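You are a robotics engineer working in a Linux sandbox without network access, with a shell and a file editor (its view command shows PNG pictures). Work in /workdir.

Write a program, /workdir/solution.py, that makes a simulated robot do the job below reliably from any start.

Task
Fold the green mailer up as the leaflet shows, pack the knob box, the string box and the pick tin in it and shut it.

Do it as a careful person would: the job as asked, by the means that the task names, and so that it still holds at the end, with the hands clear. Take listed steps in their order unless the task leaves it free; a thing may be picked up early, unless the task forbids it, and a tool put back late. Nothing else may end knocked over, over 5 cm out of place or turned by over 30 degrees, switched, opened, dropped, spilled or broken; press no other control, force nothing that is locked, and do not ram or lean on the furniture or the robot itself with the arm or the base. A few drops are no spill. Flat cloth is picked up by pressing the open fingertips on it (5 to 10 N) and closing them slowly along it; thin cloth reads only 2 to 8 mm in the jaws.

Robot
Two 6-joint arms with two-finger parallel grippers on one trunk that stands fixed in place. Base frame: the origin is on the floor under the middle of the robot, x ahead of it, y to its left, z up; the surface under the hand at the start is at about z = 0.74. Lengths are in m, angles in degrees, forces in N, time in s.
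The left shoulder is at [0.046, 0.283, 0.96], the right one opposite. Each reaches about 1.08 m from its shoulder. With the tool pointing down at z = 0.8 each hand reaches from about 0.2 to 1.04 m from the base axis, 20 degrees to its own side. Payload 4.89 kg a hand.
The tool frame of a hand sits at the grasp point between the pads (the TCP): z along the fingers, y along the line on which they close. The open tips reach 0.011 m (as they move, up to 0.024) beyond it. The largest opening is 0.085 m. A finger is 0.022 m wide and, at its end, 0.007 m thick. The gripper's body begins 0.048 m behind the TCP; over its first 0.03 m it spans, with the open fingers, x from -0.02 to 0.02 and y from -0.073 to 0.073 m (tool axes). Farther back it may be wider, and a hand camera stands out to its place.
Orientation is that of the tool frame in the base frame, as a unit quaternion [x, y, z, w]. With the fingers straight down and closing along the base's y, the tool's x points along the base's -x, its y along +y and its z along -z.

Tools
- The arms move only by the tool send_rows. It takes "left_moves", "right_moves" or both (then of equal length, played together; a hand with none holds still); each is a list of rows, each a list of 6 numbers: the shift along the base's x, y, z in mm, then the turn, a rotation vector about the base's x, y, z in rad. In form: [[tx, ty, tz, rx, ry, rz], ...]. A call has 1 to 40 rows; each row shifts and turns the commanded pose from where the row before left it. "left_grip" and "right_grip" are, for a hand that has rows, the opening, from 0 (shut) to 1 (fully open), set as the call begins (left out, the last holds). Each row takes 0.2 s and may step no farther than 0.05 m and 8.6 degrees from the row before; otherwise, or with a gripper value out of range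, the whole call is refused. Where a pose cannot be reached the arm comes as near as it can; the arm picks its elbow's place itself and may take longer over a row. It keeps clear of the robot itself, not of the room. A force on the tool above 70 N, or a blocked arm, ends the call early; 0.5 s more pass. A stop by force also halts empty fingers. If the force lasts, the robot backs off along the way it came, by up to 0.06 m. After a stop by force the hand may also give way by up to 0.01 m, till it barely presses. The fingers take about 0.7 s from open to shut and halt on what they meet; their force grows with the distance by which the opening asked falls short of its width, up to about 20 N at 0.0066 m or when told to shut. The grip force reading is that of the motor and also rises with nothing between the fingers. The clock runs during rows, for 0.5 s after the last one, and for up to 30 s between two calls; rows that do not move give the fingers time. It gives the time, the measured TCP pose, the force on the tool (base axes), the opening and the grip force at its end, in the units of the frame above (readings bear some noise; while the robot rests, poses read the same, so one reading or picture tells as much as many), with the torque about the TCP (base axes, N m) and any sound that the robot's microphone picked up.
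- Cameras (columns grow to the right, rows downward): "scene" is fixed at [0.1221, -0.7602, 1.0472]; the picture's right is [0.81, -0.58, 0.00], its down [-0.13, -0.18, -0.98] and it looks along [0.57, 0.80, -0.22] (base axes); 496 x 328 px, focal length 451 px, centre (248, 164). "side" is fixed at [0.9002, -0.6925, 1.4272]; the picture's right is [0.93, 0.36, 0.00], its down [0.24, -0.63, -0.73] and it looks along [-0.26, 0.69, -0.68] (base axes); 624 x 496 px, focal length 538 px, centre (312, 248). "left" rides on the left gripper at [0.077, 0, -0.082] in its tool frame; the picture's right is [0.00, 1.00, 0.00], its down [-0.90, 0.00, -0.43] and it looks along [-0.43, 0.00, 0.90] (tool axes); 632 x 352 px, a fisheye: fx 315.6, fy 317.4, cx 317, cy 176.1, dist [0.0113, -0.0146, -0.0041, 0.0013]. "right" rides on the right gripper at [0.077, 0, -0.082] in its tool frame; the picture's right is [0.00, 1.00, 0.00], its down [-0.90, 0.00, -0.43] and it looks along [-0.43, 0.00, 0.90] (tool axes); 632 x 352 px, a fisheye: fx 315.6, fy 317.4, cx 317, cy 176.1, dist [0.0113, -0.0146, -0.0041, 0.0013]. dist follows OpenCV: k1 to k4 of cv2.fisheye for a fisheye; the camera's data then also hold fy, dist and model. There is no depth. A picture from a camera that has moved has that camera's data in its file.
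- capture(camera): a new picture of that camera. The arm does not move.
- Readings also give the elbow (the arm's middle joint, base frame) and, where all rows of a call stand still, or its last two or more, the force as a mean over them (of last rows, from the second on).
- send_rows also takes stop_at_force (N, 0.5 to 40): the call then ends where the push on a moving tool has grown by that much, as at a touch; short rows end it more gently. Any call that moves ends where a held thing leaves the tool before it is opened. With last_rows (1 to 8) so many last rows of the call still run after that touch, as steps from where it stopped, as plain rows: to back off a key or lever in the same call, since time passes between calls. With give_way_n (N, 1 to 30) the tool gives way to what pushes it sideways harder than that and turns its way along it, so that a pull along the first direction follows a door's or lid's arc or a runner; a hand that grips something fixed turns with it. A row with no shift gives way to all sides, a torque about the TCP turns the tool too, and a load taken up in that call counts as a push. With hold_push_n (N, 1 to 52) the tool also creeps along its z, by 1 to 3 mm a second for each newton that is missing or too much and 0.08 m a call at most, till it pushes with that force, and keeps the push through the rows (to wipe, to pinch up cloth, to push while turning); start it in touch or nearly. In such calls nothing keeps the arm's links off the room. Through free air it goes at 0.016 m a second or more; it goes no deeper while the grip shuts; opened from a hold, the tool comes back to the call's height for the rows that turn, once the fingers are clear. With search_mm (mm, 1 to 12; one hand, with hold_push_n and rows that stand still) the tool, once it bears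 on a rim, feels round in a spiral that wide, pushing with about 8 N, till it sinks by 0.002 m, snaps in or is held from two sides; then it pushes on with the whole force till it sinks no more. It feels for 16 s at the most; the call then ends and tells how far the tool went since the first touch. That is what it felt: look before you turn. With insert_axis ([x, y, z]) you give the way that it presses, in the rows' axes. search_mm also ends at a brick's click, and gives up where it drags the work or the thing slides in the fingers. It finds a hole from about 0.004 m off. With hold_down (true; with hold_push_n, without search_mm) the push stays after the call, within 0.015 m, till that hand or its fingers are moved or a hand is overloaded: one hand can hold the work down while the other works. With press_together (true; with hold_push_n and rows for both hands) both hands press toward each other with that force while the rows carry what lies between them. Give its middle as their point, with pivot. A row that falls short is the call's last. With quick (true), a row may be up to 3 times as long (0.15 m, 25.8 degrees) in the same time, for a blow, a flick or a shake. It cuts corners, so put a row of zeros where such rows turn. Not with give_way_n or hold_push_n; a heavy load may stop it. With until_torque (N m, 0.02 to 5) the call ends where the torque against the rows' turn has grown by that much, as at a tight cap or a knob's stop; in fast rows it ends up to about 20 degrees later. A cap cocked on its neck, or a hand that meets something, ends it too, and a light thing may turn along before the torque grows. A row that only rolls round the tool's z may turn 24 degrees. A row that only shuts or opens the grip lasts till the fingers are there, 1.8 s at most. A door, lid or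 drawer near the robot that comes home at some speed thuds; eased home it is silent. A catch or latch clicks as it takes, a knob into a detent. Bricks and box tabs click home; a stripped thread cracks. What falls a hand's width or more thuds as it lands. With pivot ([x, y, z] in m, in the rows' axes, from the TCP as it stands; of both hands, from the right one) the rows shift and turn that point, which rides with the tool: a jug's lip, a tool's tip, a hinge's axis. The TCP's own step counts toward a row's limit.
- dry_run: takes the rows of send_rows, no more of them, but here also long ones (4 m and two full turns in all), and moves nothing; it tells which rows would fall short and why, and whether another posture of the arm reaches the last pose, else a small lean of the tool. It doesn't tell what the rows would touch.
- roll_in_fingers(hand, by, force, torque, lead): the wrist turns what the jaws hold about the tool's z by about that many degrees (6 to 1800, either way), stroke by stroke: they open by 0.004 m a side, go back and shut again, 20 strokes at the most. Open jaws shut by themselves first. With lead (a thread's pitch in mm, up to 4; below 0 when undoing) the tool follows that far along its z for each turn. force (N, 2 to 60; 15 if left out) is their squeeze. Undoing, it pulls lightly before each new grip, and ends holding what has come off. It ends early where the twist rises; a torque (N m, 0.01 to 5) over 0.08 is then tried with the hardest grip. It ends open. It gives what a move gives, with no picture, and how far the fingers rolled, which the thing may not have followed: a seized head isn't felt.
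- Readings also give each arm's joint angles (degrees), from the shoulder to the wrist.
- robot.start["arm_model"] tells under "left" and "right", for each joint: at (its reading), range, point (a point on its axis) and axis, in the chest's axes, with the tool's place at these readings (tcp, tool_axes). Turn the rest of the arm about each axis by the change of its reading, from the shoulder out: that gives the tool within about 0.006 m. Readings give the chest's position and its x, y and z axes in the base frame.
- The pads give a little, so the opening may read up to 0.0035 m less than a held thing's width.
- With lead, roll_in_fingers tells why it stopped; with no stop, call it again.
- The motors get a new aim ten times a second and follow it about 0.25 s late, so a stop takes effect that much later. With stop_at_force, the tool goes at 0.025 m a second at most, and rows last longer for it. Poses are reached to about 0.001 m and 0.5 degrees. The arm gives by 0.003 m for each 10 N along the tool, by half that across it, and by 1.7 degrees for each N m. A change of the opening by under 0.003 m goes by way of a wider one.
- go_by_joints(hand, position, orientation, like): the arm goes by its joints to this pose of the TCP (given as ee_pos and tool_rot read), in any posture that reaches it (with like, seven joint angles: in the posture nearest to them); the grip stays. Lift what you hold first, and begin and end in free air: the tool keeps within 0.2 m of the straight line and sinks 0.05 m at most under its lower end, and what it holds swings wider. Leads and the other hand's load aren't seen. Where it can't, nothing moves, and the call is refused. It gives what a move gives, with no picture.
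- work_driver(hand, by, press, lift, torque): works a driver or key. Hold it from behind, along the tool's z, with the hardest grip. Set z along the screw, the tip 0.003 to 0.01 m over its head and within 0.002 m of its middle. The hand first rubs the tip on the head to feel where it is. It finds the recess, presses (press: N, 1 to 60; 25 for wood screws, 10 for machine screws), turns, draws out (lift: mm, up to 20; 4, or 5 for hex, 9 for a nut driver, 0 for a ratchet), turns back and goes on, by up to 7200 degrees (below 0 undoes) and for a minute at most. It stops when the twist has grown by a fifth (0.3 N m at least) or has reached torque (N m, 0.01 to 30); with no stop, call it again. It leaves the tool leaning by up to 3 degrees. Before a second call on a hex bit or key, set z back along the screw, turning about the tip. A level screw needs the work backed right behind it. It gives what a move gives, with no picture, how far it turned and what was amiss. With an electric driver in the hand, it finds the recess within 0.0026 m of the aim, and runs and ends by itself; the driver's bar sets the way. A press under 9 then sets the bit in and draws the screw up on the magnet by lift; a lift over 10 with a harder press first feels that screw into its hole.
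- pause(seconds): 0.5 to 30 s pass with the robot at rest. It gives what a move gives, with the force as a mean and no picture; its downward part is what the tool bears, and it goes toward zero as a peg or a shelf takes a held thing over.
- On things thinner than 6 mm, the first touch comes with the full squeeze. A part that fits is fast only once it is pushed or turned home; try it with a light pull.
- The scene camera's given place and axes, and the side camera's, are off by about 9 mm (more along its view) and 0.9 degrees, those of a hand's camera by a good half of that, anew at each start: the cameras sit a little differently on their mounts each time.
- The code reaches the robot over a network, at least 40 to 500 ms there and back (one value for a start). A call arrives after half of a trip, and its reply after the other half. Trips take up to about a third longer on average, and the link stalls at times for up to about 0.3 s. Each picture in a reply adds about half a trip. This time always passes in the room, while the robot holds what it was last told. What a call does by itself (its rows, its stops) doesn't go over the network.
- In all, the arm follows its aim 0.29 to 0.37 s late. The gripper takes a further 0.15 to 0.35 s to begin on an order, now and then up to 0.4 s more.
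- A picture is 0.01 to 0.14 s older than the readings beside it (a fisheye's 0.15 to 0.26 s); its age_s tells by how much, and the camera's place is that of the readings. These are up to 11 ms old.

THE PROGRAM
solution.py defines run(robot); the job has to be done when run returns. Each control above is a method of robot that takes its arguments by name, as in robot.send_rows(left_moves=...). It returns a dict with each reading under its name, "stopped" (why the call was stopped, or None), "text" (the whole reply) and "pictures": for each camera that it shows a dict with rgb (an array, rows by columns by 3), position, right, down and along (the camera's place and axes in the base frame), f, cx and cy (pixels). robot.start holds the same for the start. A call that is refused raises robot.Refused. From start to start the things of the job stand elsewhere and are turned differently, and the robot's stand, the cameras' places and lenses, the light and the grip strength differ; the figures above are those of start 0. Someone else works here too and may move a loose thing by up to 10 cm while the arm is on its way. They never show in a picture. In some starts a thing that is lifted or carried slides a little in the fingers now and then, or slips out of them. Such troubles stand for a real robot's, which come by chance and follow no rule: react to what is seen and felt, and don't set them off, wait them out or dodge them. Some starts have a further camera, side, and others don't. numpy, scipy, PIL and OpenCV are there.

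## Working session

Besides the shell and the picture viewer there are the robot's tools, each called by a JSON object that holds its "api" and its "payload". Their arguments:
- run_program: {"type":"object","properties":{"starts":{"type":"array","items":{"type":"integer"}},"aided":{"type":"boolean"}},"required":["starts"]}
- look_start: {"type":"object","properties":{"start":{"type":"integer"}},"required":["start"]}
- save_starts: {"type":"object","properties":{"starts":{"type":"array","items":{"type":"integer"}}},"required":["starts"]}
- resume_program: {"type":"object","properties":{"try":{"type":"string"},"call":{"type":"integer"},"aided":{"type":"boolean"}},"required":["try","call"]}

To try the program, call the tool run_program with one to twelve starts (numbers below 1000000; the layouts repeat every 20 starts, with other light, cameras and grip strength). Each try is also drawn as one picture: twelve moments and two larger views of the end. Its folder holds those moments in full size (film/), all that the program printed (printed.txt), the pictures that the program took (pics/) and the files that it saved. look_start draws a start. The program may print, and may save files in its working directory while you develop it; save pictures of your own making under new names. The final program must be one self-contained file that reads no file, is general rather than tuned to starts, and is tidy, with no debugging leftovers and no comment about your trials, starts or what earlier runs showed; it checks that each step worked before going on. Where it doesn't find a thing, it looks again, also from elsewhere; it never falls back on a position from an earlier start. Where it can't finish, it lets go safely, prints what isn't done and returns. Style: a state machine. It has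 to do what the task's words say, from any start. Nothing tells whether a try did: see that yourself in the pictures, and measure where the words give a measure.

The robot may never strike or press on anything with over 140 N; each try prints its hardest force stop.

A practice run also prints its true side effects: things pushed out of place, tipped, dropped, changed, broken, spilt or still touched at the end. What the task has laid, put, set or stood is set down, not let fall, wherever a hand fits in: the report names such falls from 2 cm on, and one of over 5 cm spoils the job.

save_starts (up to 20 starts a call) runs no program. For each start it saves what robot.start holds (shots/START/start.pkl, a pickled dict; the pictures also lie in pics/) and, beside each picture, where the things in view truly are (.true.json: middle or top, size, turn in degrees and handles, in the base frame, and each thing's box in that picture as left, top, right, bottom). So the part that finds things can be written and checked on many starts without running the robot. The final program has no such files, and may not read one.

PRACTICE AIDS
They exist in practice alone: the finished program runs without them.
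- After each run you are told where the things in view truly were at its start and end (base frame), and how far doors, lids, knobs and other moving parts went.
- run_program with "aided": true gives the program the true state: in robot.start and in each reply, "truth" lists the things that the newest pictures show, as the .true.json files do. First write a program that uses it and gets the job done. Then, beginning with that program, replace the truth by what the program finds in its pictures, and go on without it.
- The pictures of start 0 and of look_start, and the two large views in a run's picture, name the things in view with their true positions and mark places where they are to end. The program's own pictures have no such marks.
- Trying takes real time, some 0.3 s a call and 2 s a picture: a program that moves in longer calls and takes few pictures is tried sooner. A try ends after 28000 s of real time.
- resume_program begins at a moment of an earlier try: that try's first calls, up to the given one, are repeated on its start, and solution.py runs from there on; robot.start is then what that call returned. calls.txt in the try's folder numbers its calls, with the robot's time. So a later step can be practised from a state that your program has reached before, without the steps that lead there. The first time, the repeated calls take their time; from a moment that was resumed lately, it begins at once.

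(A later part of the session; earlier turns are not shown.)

```bash
cd /workdir; ls; ls work runs; cat work/lib0.py
```

```text
pics
runs
shots
solution.py
start0
work
runs:
002_start0
003_start14
004_start14
005_start14
006_start14
007_start14
008_start14
009_start14
010_start14
011_start14
012_start14
013_start14
014_start14
015_start14
016_start14
017_start14
018_start14
019_start14
020_start14
021_start14
022_start14
023_start14
024_start14
025_start14
026_start14
027_start14
028_start14
029_start14
030_start14
031_start14
032_start14
033_start14

work:
a.png
b.png
cam.py
e1.py
geom.py
lib0.py
m_scene0.png
m_scene1.png
m_side0.png
m_side1.png
mk.sh
mont.py
rect.py
st.py
top.py
import numpy as np
from scipy.spatial.transform import Rotation as Rot
np.set_printoptions(precision=1,suppress=True,linewidth=200)
def reach(w): return np.sqrt(57.5**2-(w/2-5.7)**2)-33.2
def unit(v): v=np.array(v,float); return v/np.linalg.norm(v)
def ori(lean=(0,0),cam=(0,-1)):
    """lean: degrees the body leans toward mailer x,y ; cam: direction of tool x"""
    l=np.array([lean[0],lean[1],0.]); c=unit([cam[0],cam[1],0]); z=np.array([0,0,-1.])
    R=Rot.from_matrix(np.array([c,np.cross(z,c),z]).T)
    return Rot.from_rotvec(np.radians(np.cross([0,0,1],l)))*R
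SH={'front wall':'F','back wall':'B','lid':'LID','tuck flap':'TF','left lid wing':'lW','right lid wing':'rW','left front ear':'lFE','right front ear':'rFE','left back ear':'lBE','right back ear':'rBE','left outer wall':'lO','right outer wall':'rO','left wall top':'lT','right wall top':'rT','left inner wall':'lI','right inner wall':'rI'}
class Rig:
    def __init__(s,robot):
        s.r=robot; s.last=robot.start; s.cmd={}; s.ang={}; s.things={}
        s.o=None; s.pt={h:np.array([0,0,24.]) for h in ('left','right')}
        if 'left_ee_pos' not in s.last: s.last=robot.pause(seconds=.5)
        for h in ('left','right'): s.sync(h)
        s.truth(robot.start,True)
        if s.o is None: s.look('side',True)
    def sync(s,h):
        s.cmd[h]=s.meas(h)
    def meas(s,h):
        return np.array(s.last[h+'_ee_pos'])*1000,Rot.from_quat(s.last[h+'_tool_rot'])
    def truth(s,r,upd=False):
        a={}; m=''
        for t in r.get('truth',[]):
            s.things[t['name']]=t
            if t['name']=='green mailer':
                c=np.array(t['centre'])*1000
                if upd: s.o=np.array([c[0],c[1],740.]); s.yaw=t['yaw']; s.M=Rot.from_euler('z',t['yaw'],degrees=True)
                m=f"M{s.M.inv().apply(c-s.o)} yaw {t['yaw']} tilt {t['tilt']}"
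            elif t['name'][13:] in SH: a[SH[t['name'][13:]]]=t['now']
        print('  T',m if m!=getattr(s,'m0','') else '',' '.join(f'{k}={a[k]:.1f}' for k in SH.values() if k in a and abs(a[k]-s.ang.get(k,0))>.45))
        s.ang.update({k:v for k,v in a.items() if abs(v-s.ang.get(k,0))>.45}); s.m0=m
    def look(s,cam,upd=False):
        r=s.r.capture(camera=cam); s.truth(r,upd); return r
    def tip(s,h,cmd=False):
        p,R=s.cmd[h] if cmd else s.meas(h)
        return s.M.inv().apply(p+R.apply(s.pt[h])-s.o)
    def rot(s,h): return s.M.inv()*s.cmd[h][1]
    def force(s,h): return s.M.inv().apply(s.last.get(h+'_mean force',s.last[h+'_force']))
    def world(s,h,p,R):
        R=s.M*R; return s.o+s.M.apply(p)-R.apply(s.pt[h]),R
    def move(s,left=None,right=None,step=30,rstep=7,rest=2,tag='',**kw):
        """paths: lists of (tip point, orientation or None) in mailer frame"""
        P={h:(w if isinstance(w,list) else [w]) for h,w in (('left',left),('right',right)) if w is not None}
        cur={h:(s.tip(h,True),s.rot(h)) for h in P}; seq={h:[] for h in P}
        for i in range(max(len(w) for w in P.values())):
            tg={}
            for h,w in P.items():
                p,R=w[min(i,len(w)-1)]; tg[h]=(cur[h][0] if p is None else np.array(p,float),cur[h][1] if R is None else R)
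            n=max(int(np.ceil(max(np.linalg.norm(tg[h][0]-cur[h][0])/step,np.degrees((tg[h][1]*cur[h][1].inv()).magnitude())/rstep,1e-3)-1e-6)) for h in P)
            for h in P:
                w=(tg[h][1]*cur[h][1].inv()).as_rotvec()
                for k in range(1,n+1): seq[h].append(s.world(h,cur[h][0]+(tg[h][0]-cur[h][0])*k/n,Rot.from_rotvec(w*k/n)*cur[h][1]))
            cur=tg
        rows={}
        for h in P:
            q=[s.cmd[h]]+seq[h]
            rows[h]=[list(map(float,np.r_[b[0]-a[0],(b[1]*a[1].inv()).as_rotvec()])) for a,b in zip(q,q[1:])]+[[0.]*6]*rest
            s.cmd[h]=q[-1]
        n=len(rows[h])
        for i in range(0,n,40):
            s.last=s.r.send_rows(**{h+'_moves':rows[h][i:i+40] for h in P},**kw)
            if s.last['stopped']: break
        if s.last['stopped'] or 'hold_push_n' in kw or 'give_way_n' in kw:
            for h in P: s.sync(h)
        if s.last['stopped']:
            for h in ('left','right'):
                if h not in P:
                    t=(s.tip(h,True),s.rot(h)); s.sync(h); l=s.last
                    s.move(**{h:[t]},tag='restore'); s.last['stopped']=l['stopped']; s.last['text']=l['text']
        if s.last['stopped'] and 'left the tool' in s.last['text'] and 'again' not in tag:
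            return s.move(**{h:[cur[h]] for h in P},step=step,rest=rest,tag=tag+'again',**kw)
        s.show(tag,P)
        return s.last
    def show(s,tag,hands=('left','right')):
        known=('left','right','chest','clock')
        extra=[l for l in s.last['text'].split('\n') if not l.startswith(known)]
        if tag or extra: print(f"{s.r._n if isinstance(s.r._n,int) else ''} {tag}",*[f"{h[0].upper()}{s.tip(h)} F{s.force(h)} w{s.last[h+'_gripper_width']*1000:.1f}" if h in hands else (f"({h[0]} F{s.force(h)})" if 0 else '') for h in ('left','right')],*extra)
    def pause(s,t,tag='pause'):
        s.last=s.r.pause(seconds=t); s.show(tag)
    def rel(s,h,d,**kw): return s.move(**{h:(s.tip(h,True)+np.array(d),None)},**kw)
    def servo(s,h,target,n=4,tol=2.0,tag='servo',gain=(.25,.25,.3),mx=3):
        """target: force on the tool, mailer axes, None = leave"""
        m=np.array([t is not None for t in target]); t=np.array([t or 0 for t in target],float)
        for i in range(n):
            e=(s.force(h)-t)*m
            if np.abs(e).max()<tol: return True
            s.rel(h,np.clip(e*gain,-mx,mx),rest=3)
    def grip(s,h,w):
        s.rel(h,[0,0,0],rest=4,**{h+'_grip':min(1,w/85)})
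    def point(s,h,w=0,x=0,y=0): s.pt[h]=np.array([x,y,reach(w)])
    def settle(s,h,p,R=None):
        R=s.rot(h) if R is None else R
        s.sync(h); s.move(**{h:(p,R)})
    def hop(s,h,p,R,z,**kw):
        R0=s.rot(h); s.sync(h); q=s.tip(h)
        s.move(**{h:[([q[0],q[1],max(z,q[2])],R0),([p[0],p[1],z],R),(p,R)]},**kw)
    def hold(s,h,x,y,R,f=20,lat=(0,0),z=60,top=3,w=0):
        s.point(h,w)
        s.hop(h,[x,y,top+14],R,z,**{h+'_grip':w/85})
        low=max(abs(R.apply([11,7,0])[2]),abs(R.apply([11,-7,0])[2]))
        s.settle(h,[x,y,top+low-1],R)
        s.servo(h,(None,None,10),mx=3,tol=6)
        s.servo(h,(lat[0],lat[1],f),mx=6,tol=3,n=5); s.show('hold',[h])
    def unhold(s,h):
        s.servo(h,(0,0,6),mx=12,tol=3,n=2)
        s.rel(h,[0,0,12])
    def edge(s,h,e,u,L,R,N,amax,z=40):
        e=np.array([e[0],e[1],0.]);u=np.array([u[0],u[1],0.]); s.point(h)
        half=max(abs(R.apply([11,7,0])@u),abs(R.apply([11,-7,0])@u))
        p=e-u*(half+3)
        s.hop(h,p+[0,0,10],R,z,**{h+'_grip':0}); s.settle(h,p+[0,0,.5],R)
        s.servo(h,(None,None,3),tol=1.5)
        k=int(abs(u[1])>.5); t=[None,None,2]; t[k]=-N*u[k]
        s.servo(h,t,n=9,mx=2.5,tol=1.7); s.show('edge',[h])
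        p0=s.tip(h,True)
        s.move(**{h:[(p0+u*L*(1-np.cos(a))+[0,0,.6+L*np.sin(a)],None) for a in np.radians(np.linspace(0,amax,13)[1:])]},rest=3,tag='arc')
        s.rel(h,-u*(L*(1-np.cos(np.radians(amax)))+8),step=8)
```

```bash
cd /workdir; cat work/st.py; echo ------------; cat work/e1.py; cat work/mk.sh; cat work/cam.py; cat work/geom.py
```

```text
def half(R,n,hx=11,hy=7): return abs(R.apply([1,0,0])@n)*hx+abs(R.apply([0,1,0])@n)*hy
def onflap(hinge,e0,e1,a,r,R,hy=7):
    """tip centre touching the outer face of a flap at angle a (from e0 toward e1), r from hinge"""
    a=np.radians(a); e0=np.array(e0,float); e1=np.array(e1,float)
    d=e0*np.cos(a)+e1*np.sin(a); n=-e0*np.sin(a)+e1*np.cos(a)
    return (np.array(hinge,float)+d*r-n*(1.5+half(R,n,11,hy)),R)
def mix(A,B,t): return Rot.from_rotvec((B*A.inv()).as_rotvec()*min(t,1))*A
def hands(s): return ('right','left') if s>0 else ('left','right')
def crease(g,h,f):
    """press a long wall (f=+1 back, -1 front) straight down"""
    R=g.rot(h)
    for i in range(9):
        p=g.tip(h); F=g.force(h)
        c=[p+R.apply([x,y,0]) for x in(-11,11) for y in(-7,7)]
        a=max(np.degrees(np.arctan2(q[2]-3.1,(q[1]*f-51.6))) for q in c)
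        if a>160 or F[2]>34: break
        want=f*.25*F[2]
        g.rel(h,[F[0]*.2,(F[1]-want)*.2-f*np.clip(45-(51.6-p[1]*f),0,2.5),-np.clip((161-a)*.7,2.5,6)],step=3,rest=3)
    g.show(f'crease {i} {a:.1f}',[h])
def sidehold(g,s,z=40):
    g.hold(hands(s)[0],150*s,0,ori((28*s,0),(s,0)),36,z=z,w=85)
def prelift(g):
    g.move(right=[([180,-100,90],None),([180,267,90],None)])
    g.unhold('left'); g.hold('left',-25,140,ori((-25,-5)),38,(0,-8),z=20)
    R=ori()
    g.edge('right',(0,267),(0,-1),54.5,R,17,50)
    g.servo('left',(0,-2,38))
    f=lambda a,r:onflap([0,212.3,1.5],[0,1,0],[0,0,1],a,r,R)
    g.move(right=[([0,286,45],R),([0,284,17],R),([0,270,17],R),([0,256,29],R),([0,242,37],R),f(92,38)],step=6,rest=3,tag='tf'); g.look('left')
    g.move(right=[([0,270,38],R)],step=8); g.look('left')
    g.unhold('left'); g.hold('left',-15,-8,ori((-25,-12)),38,(0,-2),z=20); g.look('left',True)
def walls(g):
    R=ori(); H=np.array([0,51.6,1.5])
    def lift(a):
        return (H+Rot.from_euler('x',a,degrees=True).apply([0,168,36])+[0,11,0],R)
    g.move(right=[lift(0)]+[lift(a) for a in np.linspace(5,80,16)],step=8,tag='lift',rest=3); g.look('left')
    g.move(right=[lift(a) for a in np.linspace(75,38,8)]); g.rel('right',[0,45,15],step=8); g.look('left')
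    g.unhold('left'); sidehold(g,-1); g.look('left',True)
    R1=ori((10,10)); R2=ori((10,24))
    f=lambda a,r,R:onflap(H+[20,0,0],[0,1,0],[0,0,1],a,r,R)
    c=lambda a:(H+[20,161*np.cos(np.radians(a))+9,161*np.sin(np.radians(a))-22],R1)
    g.move(right=[([20,230,120],R1),c(22)]+[c(a) for a in np.linspace(30,80,8)]+[f(a,138,R1) for a in np.linspace(88,143,9)],tag='over',rest=3); g.look('left')
    g.move(right=[f(143-6*t,138-88*t,mix(R1,R2,1.5*t)) for t in np.linspace(0,1,12)],tag='slid',rest=3)
    crease(g,'right',1); g.look('left')
    g.move(right=[f(137,50+88*t,mix(R1,R2,1.5*(1-t))) for t in np.linspace(0,1,8)]+[f(a,138,R1) for a in np.linspace(130,80,8)]+[([20,95,235],None),([200,60,235],None),([220,-40,100],None)]); g.look('left',True)
def front(g):
    g.hold('left',0,32,ori((-25,5)),38,(0,8))
    g.edge('right',(28,-111.8),(0,1),60.2,ori(),18,50)
    g.servo('left',(0,3,38))
    R=ori((15,0))
    g.move(right=[([60,-138,50],R),([60,-135,20],R)])
    H=[60,-51.6,1.5]; f=lambda a,r:onflap(H,[0,-1,0],[0,0,1],a,r,R)
    g.move(right=[([60,-115,20],None),([60,-100,32],None),([60,-85,42],None)]+[f(a,50) for a in np.linspace(80,137,9)],step=8,rest=3)
    crease(g,'right',-1); g.look('left')
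    g.move(right=[f(a,46) for a in np.linspace(140,75,8)]+[([60,-110,60],None)]); g.look('left',True)
def ears(g,s,amax=168):
    h,o=hands(s); g.point(h)
    def bk(a,z=14): return onflap([95*s,51.6,z],[s,0,0],[0,-1,0],a,33,ori((45*s,np.interp(a,[0,90],[5,-20]))))
    def fr(a,z=12):
        n=np.array([-s*np.sin(np.radians(a)),np.cos(np.radians(a))])
        return onflap([95*s,-51.6,z],[s,0,0],[0,1,0],a,33,ori(-n*[25,8]))
    R=bk(-60)[1]
    g.move(**{h:[([190*s,-60,70],ori((20*s,0))),([190*s,115,60],R),([120*s,115,20],R)]+[bk(a) for a in np.linspace(-60,amax,22)]},tag='beM',rest=3,**{h+'_grip':0}); g.look(h)
    g.move(**{h:[bk(a) for a in np.linspace(amax,60,8)]+[([170*s,0,50],None)]})
    g.move(**{h:[([170*s,-110,70],ori()),([110*s,-115,30],fr(-60)[1])]+[fr(a) for a in np.linspace(-60,amax,22)]},tag='feM',rest=3); g.look(h)
    g.move(**{h:[fr(a) for a in np.linspace(amax,60,8)]+[([170*s,-30,50],None)]}); g.look(h,True)
def seat(g,s):
    h,o=hands(s); R=ori((20*s,-10))
    g.move(**{h:[([150*s,-90,50],R),([70*s,-90,50],R),([70*s,-68,50],R)]})
    g.move(**{h:[([70*s,-57,50],R)]},step=1,stop_at_force=2.5,tag='seatF')
    R=ori((55*s,0))
    g.move(**{h:[([70*s,-90,50],None),([190*s,-90,80],None),([200*s,100,125],R),([120*s,100,125],R),([120*s,80,125],R)]}); g.move(**{h:[([120*s,65.5,125],R)]},step=3,tag='seatB',rest=3)
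    g.move(**{h:[([120*s,80,125],R),([200*s,80,125],R),([190*s,-30,125],ori((15*s,-12)))]}); g.look(h)
def side(g,s):
    h,o=hands(s)
    g.edge(h,(226.3*s,-25),(-s,0),60,ori(),10,55,z=70)
    y=-8; g.point(h)
    O=lambda l:Rot.from_euler('y',l*s,degrees=True)*ori((0,-10))
    def pol(p,r,l=55): p=np.radians(p); return ([s*(98.3+r*np.cos(p)),y,1.5+r*np.sin(p)],O(l))
    rr=lambda p:np.interp(p,[4,10,25,80],[119,113,108,100])
    g.move(**{h:[([250*s,y,40],O(55)),([240*s,y,10],None)]+[pol(p,rr(p)) for p in np.linspace(4,90,16)]},rest=0)
    g.move(**{h:[pol(70,105),pol(45,115),pol(25,115),pol(12,95),pol(14,58)]+[pol(p,52) for p in np.linspace(18,78,10)]+[([115*s,y,42],O(55))]},rest=0)
    sy=np.sign(O(0).apply([0,1,0])[0])*s
    g.point(h,40,0,sy*20)
    g.move(**{h:[([130*s,y,28],O(55))]},rest=5,**{h+'_grip':40/85})
    g.move(**{h:[([122*s,y,48],None),([103*s,y,52],None),([101.5*s,y,45],O(25)),([101*s,y,22],O(0))]},step=4,rstep=4,rest=3,tag='down'); g.look(h)
    for w in (28,18,0):
        g.point(h,max(w,9),0,sy*max(w,9.6)/2)
        g.move(**{h:[([100*s,y,20],O(0))]},step=2,rest=4,tag=f'w{w}',**{h+'_grip':w/85})
    g.look(h)
    g.grip(h,22); g.look(h); tamp(g,s)
def tamp(g,s):
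    h,o=hands(s); g.point(h); R=ori((0,-10),(s,0))
    g.move(**{h:[([95*s,-8,80],None),([130*s,-30,85],None),([130*s,-30,85],R),([93*s,-15,80],R),([93*s,-15,70],R)]},rest=4)
    g.grip(h,0)
    for z in (66,64,62,60):
        r=g.move(**{h:[([93*s,-15,z],R)]},step=2,rest=3,tag='tamp')
        if g.force(h)[2]>9: break
    g.move(**{h:[([93*s,-15,80],R)]}); g.look(h)
def rimhold(g,s):
    g.hold(hands(s)[0],103*s,-3,ori((22*s,0),(s,0)),30,z=85,w=70,top=61)
def wing(g,s,amax=175):
    h,o=hands(s); g.point(h)
    def f(a): return onflap([87.1*s,51.6,112],[s,0,0],[0,-1,0],a,38,ori((55*s,np.interp(a,[0,90],[5,-25]))))
    R=f(-25)[1]
    g.move(**{h:[([200*s,-30,130],ori((30*s,0))),([200*s,95,125],R),([125*s,95,115],R)]+[f(a) for a in np.linspace(-25,amax,22)]},tag='wM',rest=3,**{h+'_grip':0}); g.look('side')
    g.move(**{h:[f(a) for a in np.linspace(amax,70,8)]+[([170*s,0,120],None)]}); g.look('side',True)
def shut(g):
    h='right'; W=34; X=0; O=lambda l:ori((0,-l),(1,0)); sy=np.sign(O(0).apply([0,1,0])[1])
    dv=lambda a:np.array([0,-np.sin(np.radians(a)),np.cos(np.radians(a))]); L=np.array([X,50.5,62.4])
    P=lambda l,t,r,e:onflap(L+99.8*dv(l),[0,0,1],[0,-1,0],l+t,r,O(e),3.5)
    Q=lambda l,u,e:(L+u*dv(l)+1.5*dv(l-90),O(e))
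    g.point(h,W,0,-sy*(W/2+3.5))
    g.move(right=[([190,0,240],O(0)),([X,45,240],O(0)),P(-4,25,32,0),P(0,47,32,0)],right_grip=W/85)
    g.move(right=[P(4,70,32,0),P(8,90,32,5)],step=3,tag='t90',rest=3); g.look('side')
    g.move(right=[P(20,95,32,5),P(35,103,32,10),P(48,119,31,18)],step=4,tag='l50',rest=3); g.look('side')
    g.move(right=[P(58,119,31,28),P(66,119,31,35)],step=3,tag='l68',rest=3); g.look('side')
    g.point(h,W,0,sy*W/2); print(g.tip(h,True))
    g.move(right=[Q(70,72,15),Q(74,84,0)],step=3,rstep=4,tag='l74',rest=3); g.look('side')
    g.move(right=[Q(86,84,0)],step=3,tag='l86',rest=3); g.look('side')
    for z in (65,62,59): g.move(right=[([X,-33,z],O(0))],step=2,tag='press',rest=3); g.look('side')
    g.move(right=[([X,-33,130],O(0))],step=5); g.look('side'); g.pause(10); g.look('side')
def pinch(g,s):
    h,o=hands(s); g.point(h,9); R=ori((0,-18))
    g.move(**{h:[([190*s,-50,100],R),([95*s,-38,80],R),([95*s,-26,40],R)]},**{h+'_grip':.4})
    g.grip(h,0); g.servo(h,(0,0,20),mx=5); g.show('pinch',[h])
def unpinch(g,s):
    h,o=hands(s); g.servo(h,(0,0,0),mx=8,n=2); g.grip(h,30)
    g.move(**{h:[([95*s,-38,80],None),([190*s,-50,100],None)]})
------------
def run(robot):
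    g=Rig(robot)
    front(g); prelift(g); walls(g); ears(g,1)
    sidehold(g,1,60); g.unhold('left'); g.look('right',True); ears(g,-1); seat(g,-1)
    g.move(left=[([-35,-30,90],ori((-8,-24)))])
    g.hold('left',-35,-8,ori((-8,-18)),35,(-4,0),z=66); g.unhold('right'); g.look('right',True)
    side(g,1)
    g.unhold('left')
    g.move(left=[([-35,-15,66],ori((-8,-24))),([-35,-30,90],None),([-200,-30,90],ori())])
    g.move(right=[([150,-30,90],ori((8,-24))),([32,-30,90],None)])
    g.hold('right',32,-8,ori((8,-18)),35,(4,0),z=66); g.look('left',True)
    side(g,-1)
    g.unhold('right'); g.move(left=[([-220,-60,120],ori())],right=[([32,-15,66],ori((8,-24))),([32,-30,90],None),([220,-60,120],ori())]); g.look('side',True)
    pinch(g,-1); g.look('side',True); wing(g,1)
    pinch(g,1); unpinch(g,-1); g.look('side',True); wing(g,-1,180)
    g.move(left=[([-190,-20,110],ori((-25,0),(-1,0)))]); rimhold(g,-1); unpinch(g,1); g.look('side',True)
    shut(g)
cd /workdir; cat work/lib0.py work/st.py work/e1.py > solution.py; python -c "import ast;ast.parse(open('/workdir/solution.py').read())"
import json,numpy as np,cv2
from PIL import Image
def load(path):
    d=json.load(open(path.replace('.png','.json'))); d['rgb']=np.array(Image.open(path).convert('RGB')); return d
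def proj(c,P):
    R=np.array([c['right'],c['down'],c['along']]); q=(np.asarray(P)-np.array(c['position']))@R.T
    if c.get('model')=='fisheye':
        r=np.hypot(q[...,0],q[...,1])+1e-12; t=np.arctan2(r,q[...,2]); k=c['dist']
        td=t*(1+k[0]*t**2+k[1]*t**4+k[2]*t**6+k[3]*t**8)
        return np.stack([c['cx']+c['f']*td*q[...,0]/r,c['cy']+c['fy']*td*q[...,1]/r],-1)
    return np.stack([c['cx']+c['f']*q[...,0]/q[...,2],c['cy']+c['f']*q[...,1]/q[...,2]],-1)
import json,glob,numpy as np,collections
acc=collections.defaultdict(lambda:collections.defaultdict(list))
for s in range(20):
    seen={}
    for f in glob.glob(f'shots/{s}/pics/*.true.json'):
        for t in json.load(open(f))['things']: seen[t['name']]=t
    m=seen['green mailer']; a=np.radians(m['yaw']); c=np.array(m['centre'])
    R=np.array([[np.cos(a),-np.sin(a),0],[np.sin(a),np.cos(a),0],[0,0,1]])
    for n,t in seen.items():
        if n.startswith('green mailer '):
            for k in ('centre','pivot','top'):
                if k in t: acc[n][k].append(R.T@(np.array(t[k])-c)*1000)
            if 'handles' in t: acc[n]['h'].append(R.T@(np.array(t['handles'][0])-c)*1000)
            if 'axis' in t: acc[n]['axis'].append(R.T@np.array(t['axis'])); acc[n]['so'].append(t['shut_open']); acc[n]['now'].append([t['now']])
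for n in sorted(acc):
    print(n[13:],{k:np.round(np.mean(v,0),1).tolist() for k,v in acc[n].items()},len(acc[n]['centre']))
```

```bash
cd /workdir; cat runs/033_start14/printed.txt | cut -c1-220; ls runs/033_start14 runs/033_start14/pics | head -120
```

```text
  T M[0. 0. 1.] yaw -82.0 tilt 0 
9 hold L[-2.  31.5  3.4] F[ 0.1  7.4 36.2] w0.0 
18 edge  R[  28.2 -123.4    0.1] F[ -2.3 -16.8   1.6] w0.0
19 arc  R[ 27.8 -99.   49.7] F[  1.8 -12.1  10.1] w0.0
28 crease 5 162.7  R[59.1 -9.6 21.4] F[-2.2 -6.3 11.4] w0.0
  T  F=160.4 lFE=-75.5 rFE=-75.5
  T  F=93.8 lFE=-38.9 rFE=-38.9
43 hold L[-24.8 139.    3.4] F[-0.2 -7.7 35.8] w0.0 
52 edge  R[  2.1 277.1   0.1] F[-3.  16.5  2.9] w0.0
53 arc  R[  2.8 256.   43.9] F[1.7 9.6 6.2] w0.0
59 tf  R[  0.7 224.   39.2] F[1.1 2.9 0.6] w0.0
  T M[-1.1 -0.9  2. ] yaw -82.0 tilt 0 TF=89.5
  T  TF=46.7
74 hold L[-14.5  -7.2   5. ] F[ 0.4 -1.5 36.9] w0.0 
  T M[0. 0. 1.] yaw -82.0 tilt 0 
77 lift  R[ -0.1  57.6 173.6] F[0.4 1.  2. ] w0.0
  T  B=70.5 LID=13.4 TF=74.8
  T  B=33.3 LID=0.9 TF=46.9
90 hold L[-149.7    0.9    7.1] F[-1.3 -2.4 34.1] w85.6 
  T M[0. 0. 2.] yaw -82.0 tilt 0 F=87.3 B=32.1 lT=1.7
92 over  R[ 20.5 -54.1  91. ] F[0.4 1.2 1. ] w0.0
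  T  LID=9.7 lBE=-19.1
94 slid  R[21.7 19.1 39.8] F[0.3 0.9 2. ] w0.0
99 crease 5 160.5  R[20.7 10.1 20. ] F[ 3.8  4.2 27.2] w0.0
  T M[0. 0. 1.] yaw -82.0 tilt 0 F=79.8 B=157.9 LID=-12.9 lBE=-62.3 rBE=-62.3
  T M[0. 0. 2.] yaw -82.0 tilt 0 lBE=-29.7
103 beM  R[66.3 32.1 12.3] F[ 0.5 -0.8  0.1] w0.0
  T M[0. 0. 1.] yaw -82.0 tilt 0 B=83.8 rBE=161.0
106 feM  R[ 67.9 -31.   10.7] F[0.7 0.9 0.1] w0.0
  T M[0. 0. 2.] yaw -82.0 tilt 0 F=88.5 rFE=166.3 rBE=88.4
  T  rFE=91.4
115 hold  R[150.3  -0.2   6.8] F[-2.4 -0.3 37.5] w85.7
  T  rT=1.8
121 beM L[-65.6  34.3  15.2] F[-0.7 -0.9  0.1] w0.0 
  T M[0.1 1.  2. ] yaw -82.0 tilt 0 B=82.6 lBE=163.8
124 feM L[-65.7 -29.4  12.6] F[-0.5  0.8 -0.1] w0.0 
  T  lFE=164.1 lBE=89.9 lT=1.2
  T M[0. 0. 2.] yaw -82.0 tilt 0 lFE=90.1
130 restore  R[149.7  -0.8   6.4] F[-0.5 -0.5 36.8] w86.1
130 seatF L[-68.8 -61.2  51.6] F[ 0.2 -0.   0.1] w0.0  stopped in row 8 (left hand): the force on the tool changed by as much as was asked; the commanded pose now lies on the row's line, as far along as the tool got
132 seatB L[-121.4   64.8  125.1] F[ 0.1 -0.  -0.1] w0.0 
  T M[0.1 1.  2. ] yaw -82.0 tilt 0 F=92.7
143 hold L[-34.1  -8.9   5.6] F[-2.7  0.1 34.2] w0.0 
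  T M[0. 0. 1.] yaw -82.0 tilt 0 B=89.6 rT=0.7
158 edge  R[229.9 -25.1  -0.1] F[ 9.8 -2.9  1.4] w0.0
159 arc  R[201.2 -24.6  49.5] F[2.8 1.3 1.6] w0.0
164 down  R[103.1  -7.5  20.7] F[-0.4 -0.1  0.6] w39.9
  T  F=91.2 rFE=89.4 rBE=89.3 rO=88.6 rT=93.4 rI=54.1
166 w28  R[102.3  -6.8  18.6] F[-1.2 -1.   0.9] w28.5
167 w18  R[100.8  -7.1  19.6] F[-6.3  0.4  2.4] w17.2
168 w0  R[100.3  -7.3  20.1] F[-11.6  -0.5   3.3] w9.1
  T  rO=89.9 rT=71.5 rI=108.7
  T  rT=76.6 rI=102.6
174 tamp  R[ 95.5 -14.   65.3] F[0.4 0.1 1.1] w0.0
175 tamp  R[ 95.8 -13.9  64.9] F[-2.4  0.7  4.9] w0.0 heard: click
176 tamp  R[ 95.8 -13.8  64.3] F[-0.2 -1.   7.5] w0.0
177 tamp  R[ 95.7 -13.8  63.9] F[-1.7 -0.2 12.6] w0.0
  T  rT=88.5 rI=90.8
190 hold  R[31.1 -8.3  5.6] F[ 2.2 -2.9 34.5] w0.0
  T  LID=0.9
201 edge L[-230.   -24.    -0.1] F[-10.1   0.7   1.5] w0.0 
202 arc L[-202.6  -24.1   48.5] F[-3.8 -0.8  2.8] w0.0 
207 down L[-100.5   -7.8   22.4] F[0.7 0.1 1. ] w39.8 
  T M[1.1 0.9 1. ] yaw -82.0 tilt 0 lFE=89.4 lO=88.7 lT=97.8 lI=46.6
210 restore  R[32.6 -7.6  5.5] F[ 4.3 -2.4 36.2] w0.0
211 w28again L[-100.4   -8.    18.9] F[1.6 0.4 0.4] w28.3 
213 restore  R[32.3 -7.6  5.7] F[-0.2 -0.8 37.6] w0.0
214 w18again L[-100.3   -8.8   20.1] F[0.1 0.2 0.1] w18.4 
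215 w0 L[-99.6  -9.1  19.6] F[ 2.2 -1.2  0.2] w9.3 
  T M[0.1 1.  1. ] yaw -82.0 tilt 0 lO=90.0 lT=70.2 lI=109.9
  T  lT=76.4 lI=102.7
221 tamp L[-92.7 -15.4  66.3] F[ 0.   0.  -0.2] w0.1 
222 tamp L[-92.5 -15.5  65.2] F[-0.2 -0.5  2.5] w0.1  heard: click
223 tamp L[-92.9 -15.5  64.9] F[-0.1 -1.3  6.2] w0.1 
224 tamp L[-92.9 -15.4  64.4] F[ 0.4 -1.8  8. ] w0.1 
  T  lT=85.4 lI=93.9
  T M[0. 0. 1.] yaw -82.0 tilt 0 
237 pinch L[-96.2 -26.3  41. ] F[ 0.2 -1.  21.7] w9.3 
  T M[0. 0. 2.] yaw -82.0 tilt 0 LID=-0.0 lI=95.0
239 wM  R[ 50.1  35.9 110.9] F[ 0.8 -1.2 -0.3] w0.0
  T M[0.1 1.  3. ] yaw -82.0 tilt 1 LID=-3.0 TF=44.3 rW=169.0 lT=86.2 lI=94.2
  T M[0. 0. 2.] yaw -82.0 tilt 0 B=90.4 rW=93.0
248 pinch  R[ 95.6 -26.9  38.8] F[-1.  -0.3 20. ] w9.6
  T  LID=-1.3 rT=90.2 rI=90.3
254 wM L[-48.7  39.  111.5] F[-0.7 -0.9 -0.2] w0.2 
  T M[1.1 0.9 3. ] yaw -82.0 tilt 1 LID=-3.4 lW=169.1 lBE=89.4 rBE=89.8 rT=90.9 rI=89.6
  T M[0. 0. 2.] yaw -82.0 tilt 0 B=88.7 lW=93.3 lO=89.5
265 hold L[-102.6   -3.    59.8] F[-0.6 -2.4 27.7] w72.7 
  T M[0. 0. 1.] yaw -82.0 tilt 0 LID=-1.3 lFE=90.0 lBE=90.0 lO=90.4 lI=93.0
272 t90  R[  0.4   3.4 158.4] F[ 1.3 -0.6  4.7] w34.7
  T M[0.1 1.  1. ] yaw -82.0 tilt 0 B=90.8 LID=10.4 TF=85.0
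274 l50  R[ -0.6 -36.8 100.5] F[-1.8 -4.3  4.5] w34.7
  T  LID=48.4 TF=110.7
276 l68  R[ -0.2 -43.9  69.9] F[ 0.  -1.3  2.5] w34.4
  T  LID=65.0 TF=111.4
[ -0.  -11.8  93.2]
278 l74  R[ -1.9 -29.9  86.6] F[0.5 0.8 1.4] w33.9
  T  LID=72.7 TF=103.5
280 l86  R[  0.6 -33.2  68.6] F[-1.2  0.3  2.2] w33.9
  T  F=89.3 LID=85.5 TF=93.9
282 press  R[ -1.  -33.5  63.7] F[ 1.2 -0.1  1.3] w33.5
  T  LID=88.8 TF=90.8
284 press  R[ -1.1 -33.9  60.4] F[0.5 0.9 1.8] w33.8
  T  LID=91.1 TF=88.4
286 press  R[ -1.  -31.4  59.3] F[-0.2 -0.3  5.9] w34.4
  T M[0.3 2.  1. ] yaw -82.0 tilt 0 
  T M[0.3 2.  2. ] yaw -82.0 tilt 0 B=91.3
290 pause L[-103.    -1.1   58.9] F[-0.5 -0.8 25.8] w72.7 R[ -1.  -33.1 127.5] F[-0.  -0.   0.1] w33.7
  T  
runs/033_start14:
calls.txt
film
film.png
pics
printed.txt
solution.py

runs/033_start14/pics:
000_left.json
000_left.png
000_right.json
000_right.png
000_scene.json
000_scene.png
000_side.json
000_side.png
038_left.json
038_left.png
041_left.json
041_left.png
079_left.json
079_left.png
082_left.json
082_left.png
097_left.json
097_left.png
101_left.json
101_left.png
104_left.json
104_left.png
116_left.json
116_left.png
119_left.json
119_left.png
127_left.json
127_left.png
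130_left.json
130_left.png
132_right.json
132_right.png
136_right.json
136_right.png
138_right.json
138_right.png
150_right.json
150_right.png
154_left.json
154_left.png
158_left.json
158_left.png
160_left.json
160_left.png
168_left.json
168_left.png
182_right.json
182_right.png
203_right.json
203_right.png
207_right.json
207_right.png
209_right.json
209_right.png
218_right.json
218_right.png
231_left.json
231_left.png
250_left.json
250_left.png
258_left.json
258_left.png
260_left.json
260_left.png
269_left.json
269_left.png
274_side.json
274_side.png
282_side.json
282_side.png
284_side.json
284_side.png
286_side.json
286_side.png
298_side.json
298_side.png
300_side.json
300_side.png
302_side.json
302_side.png
316_side.json
316_side.png
320_side.json
320_side.png
322_side.json
322_side.png
324_side.json
324_side.png
326_side.json
326_side.png
328_side.json
328_side.png
330_side.json
330_side.png
332_side.json
332_side.png
334_side.json
334_side.png
336_side.json
336_side.png
339_side.json
339_side.png
```

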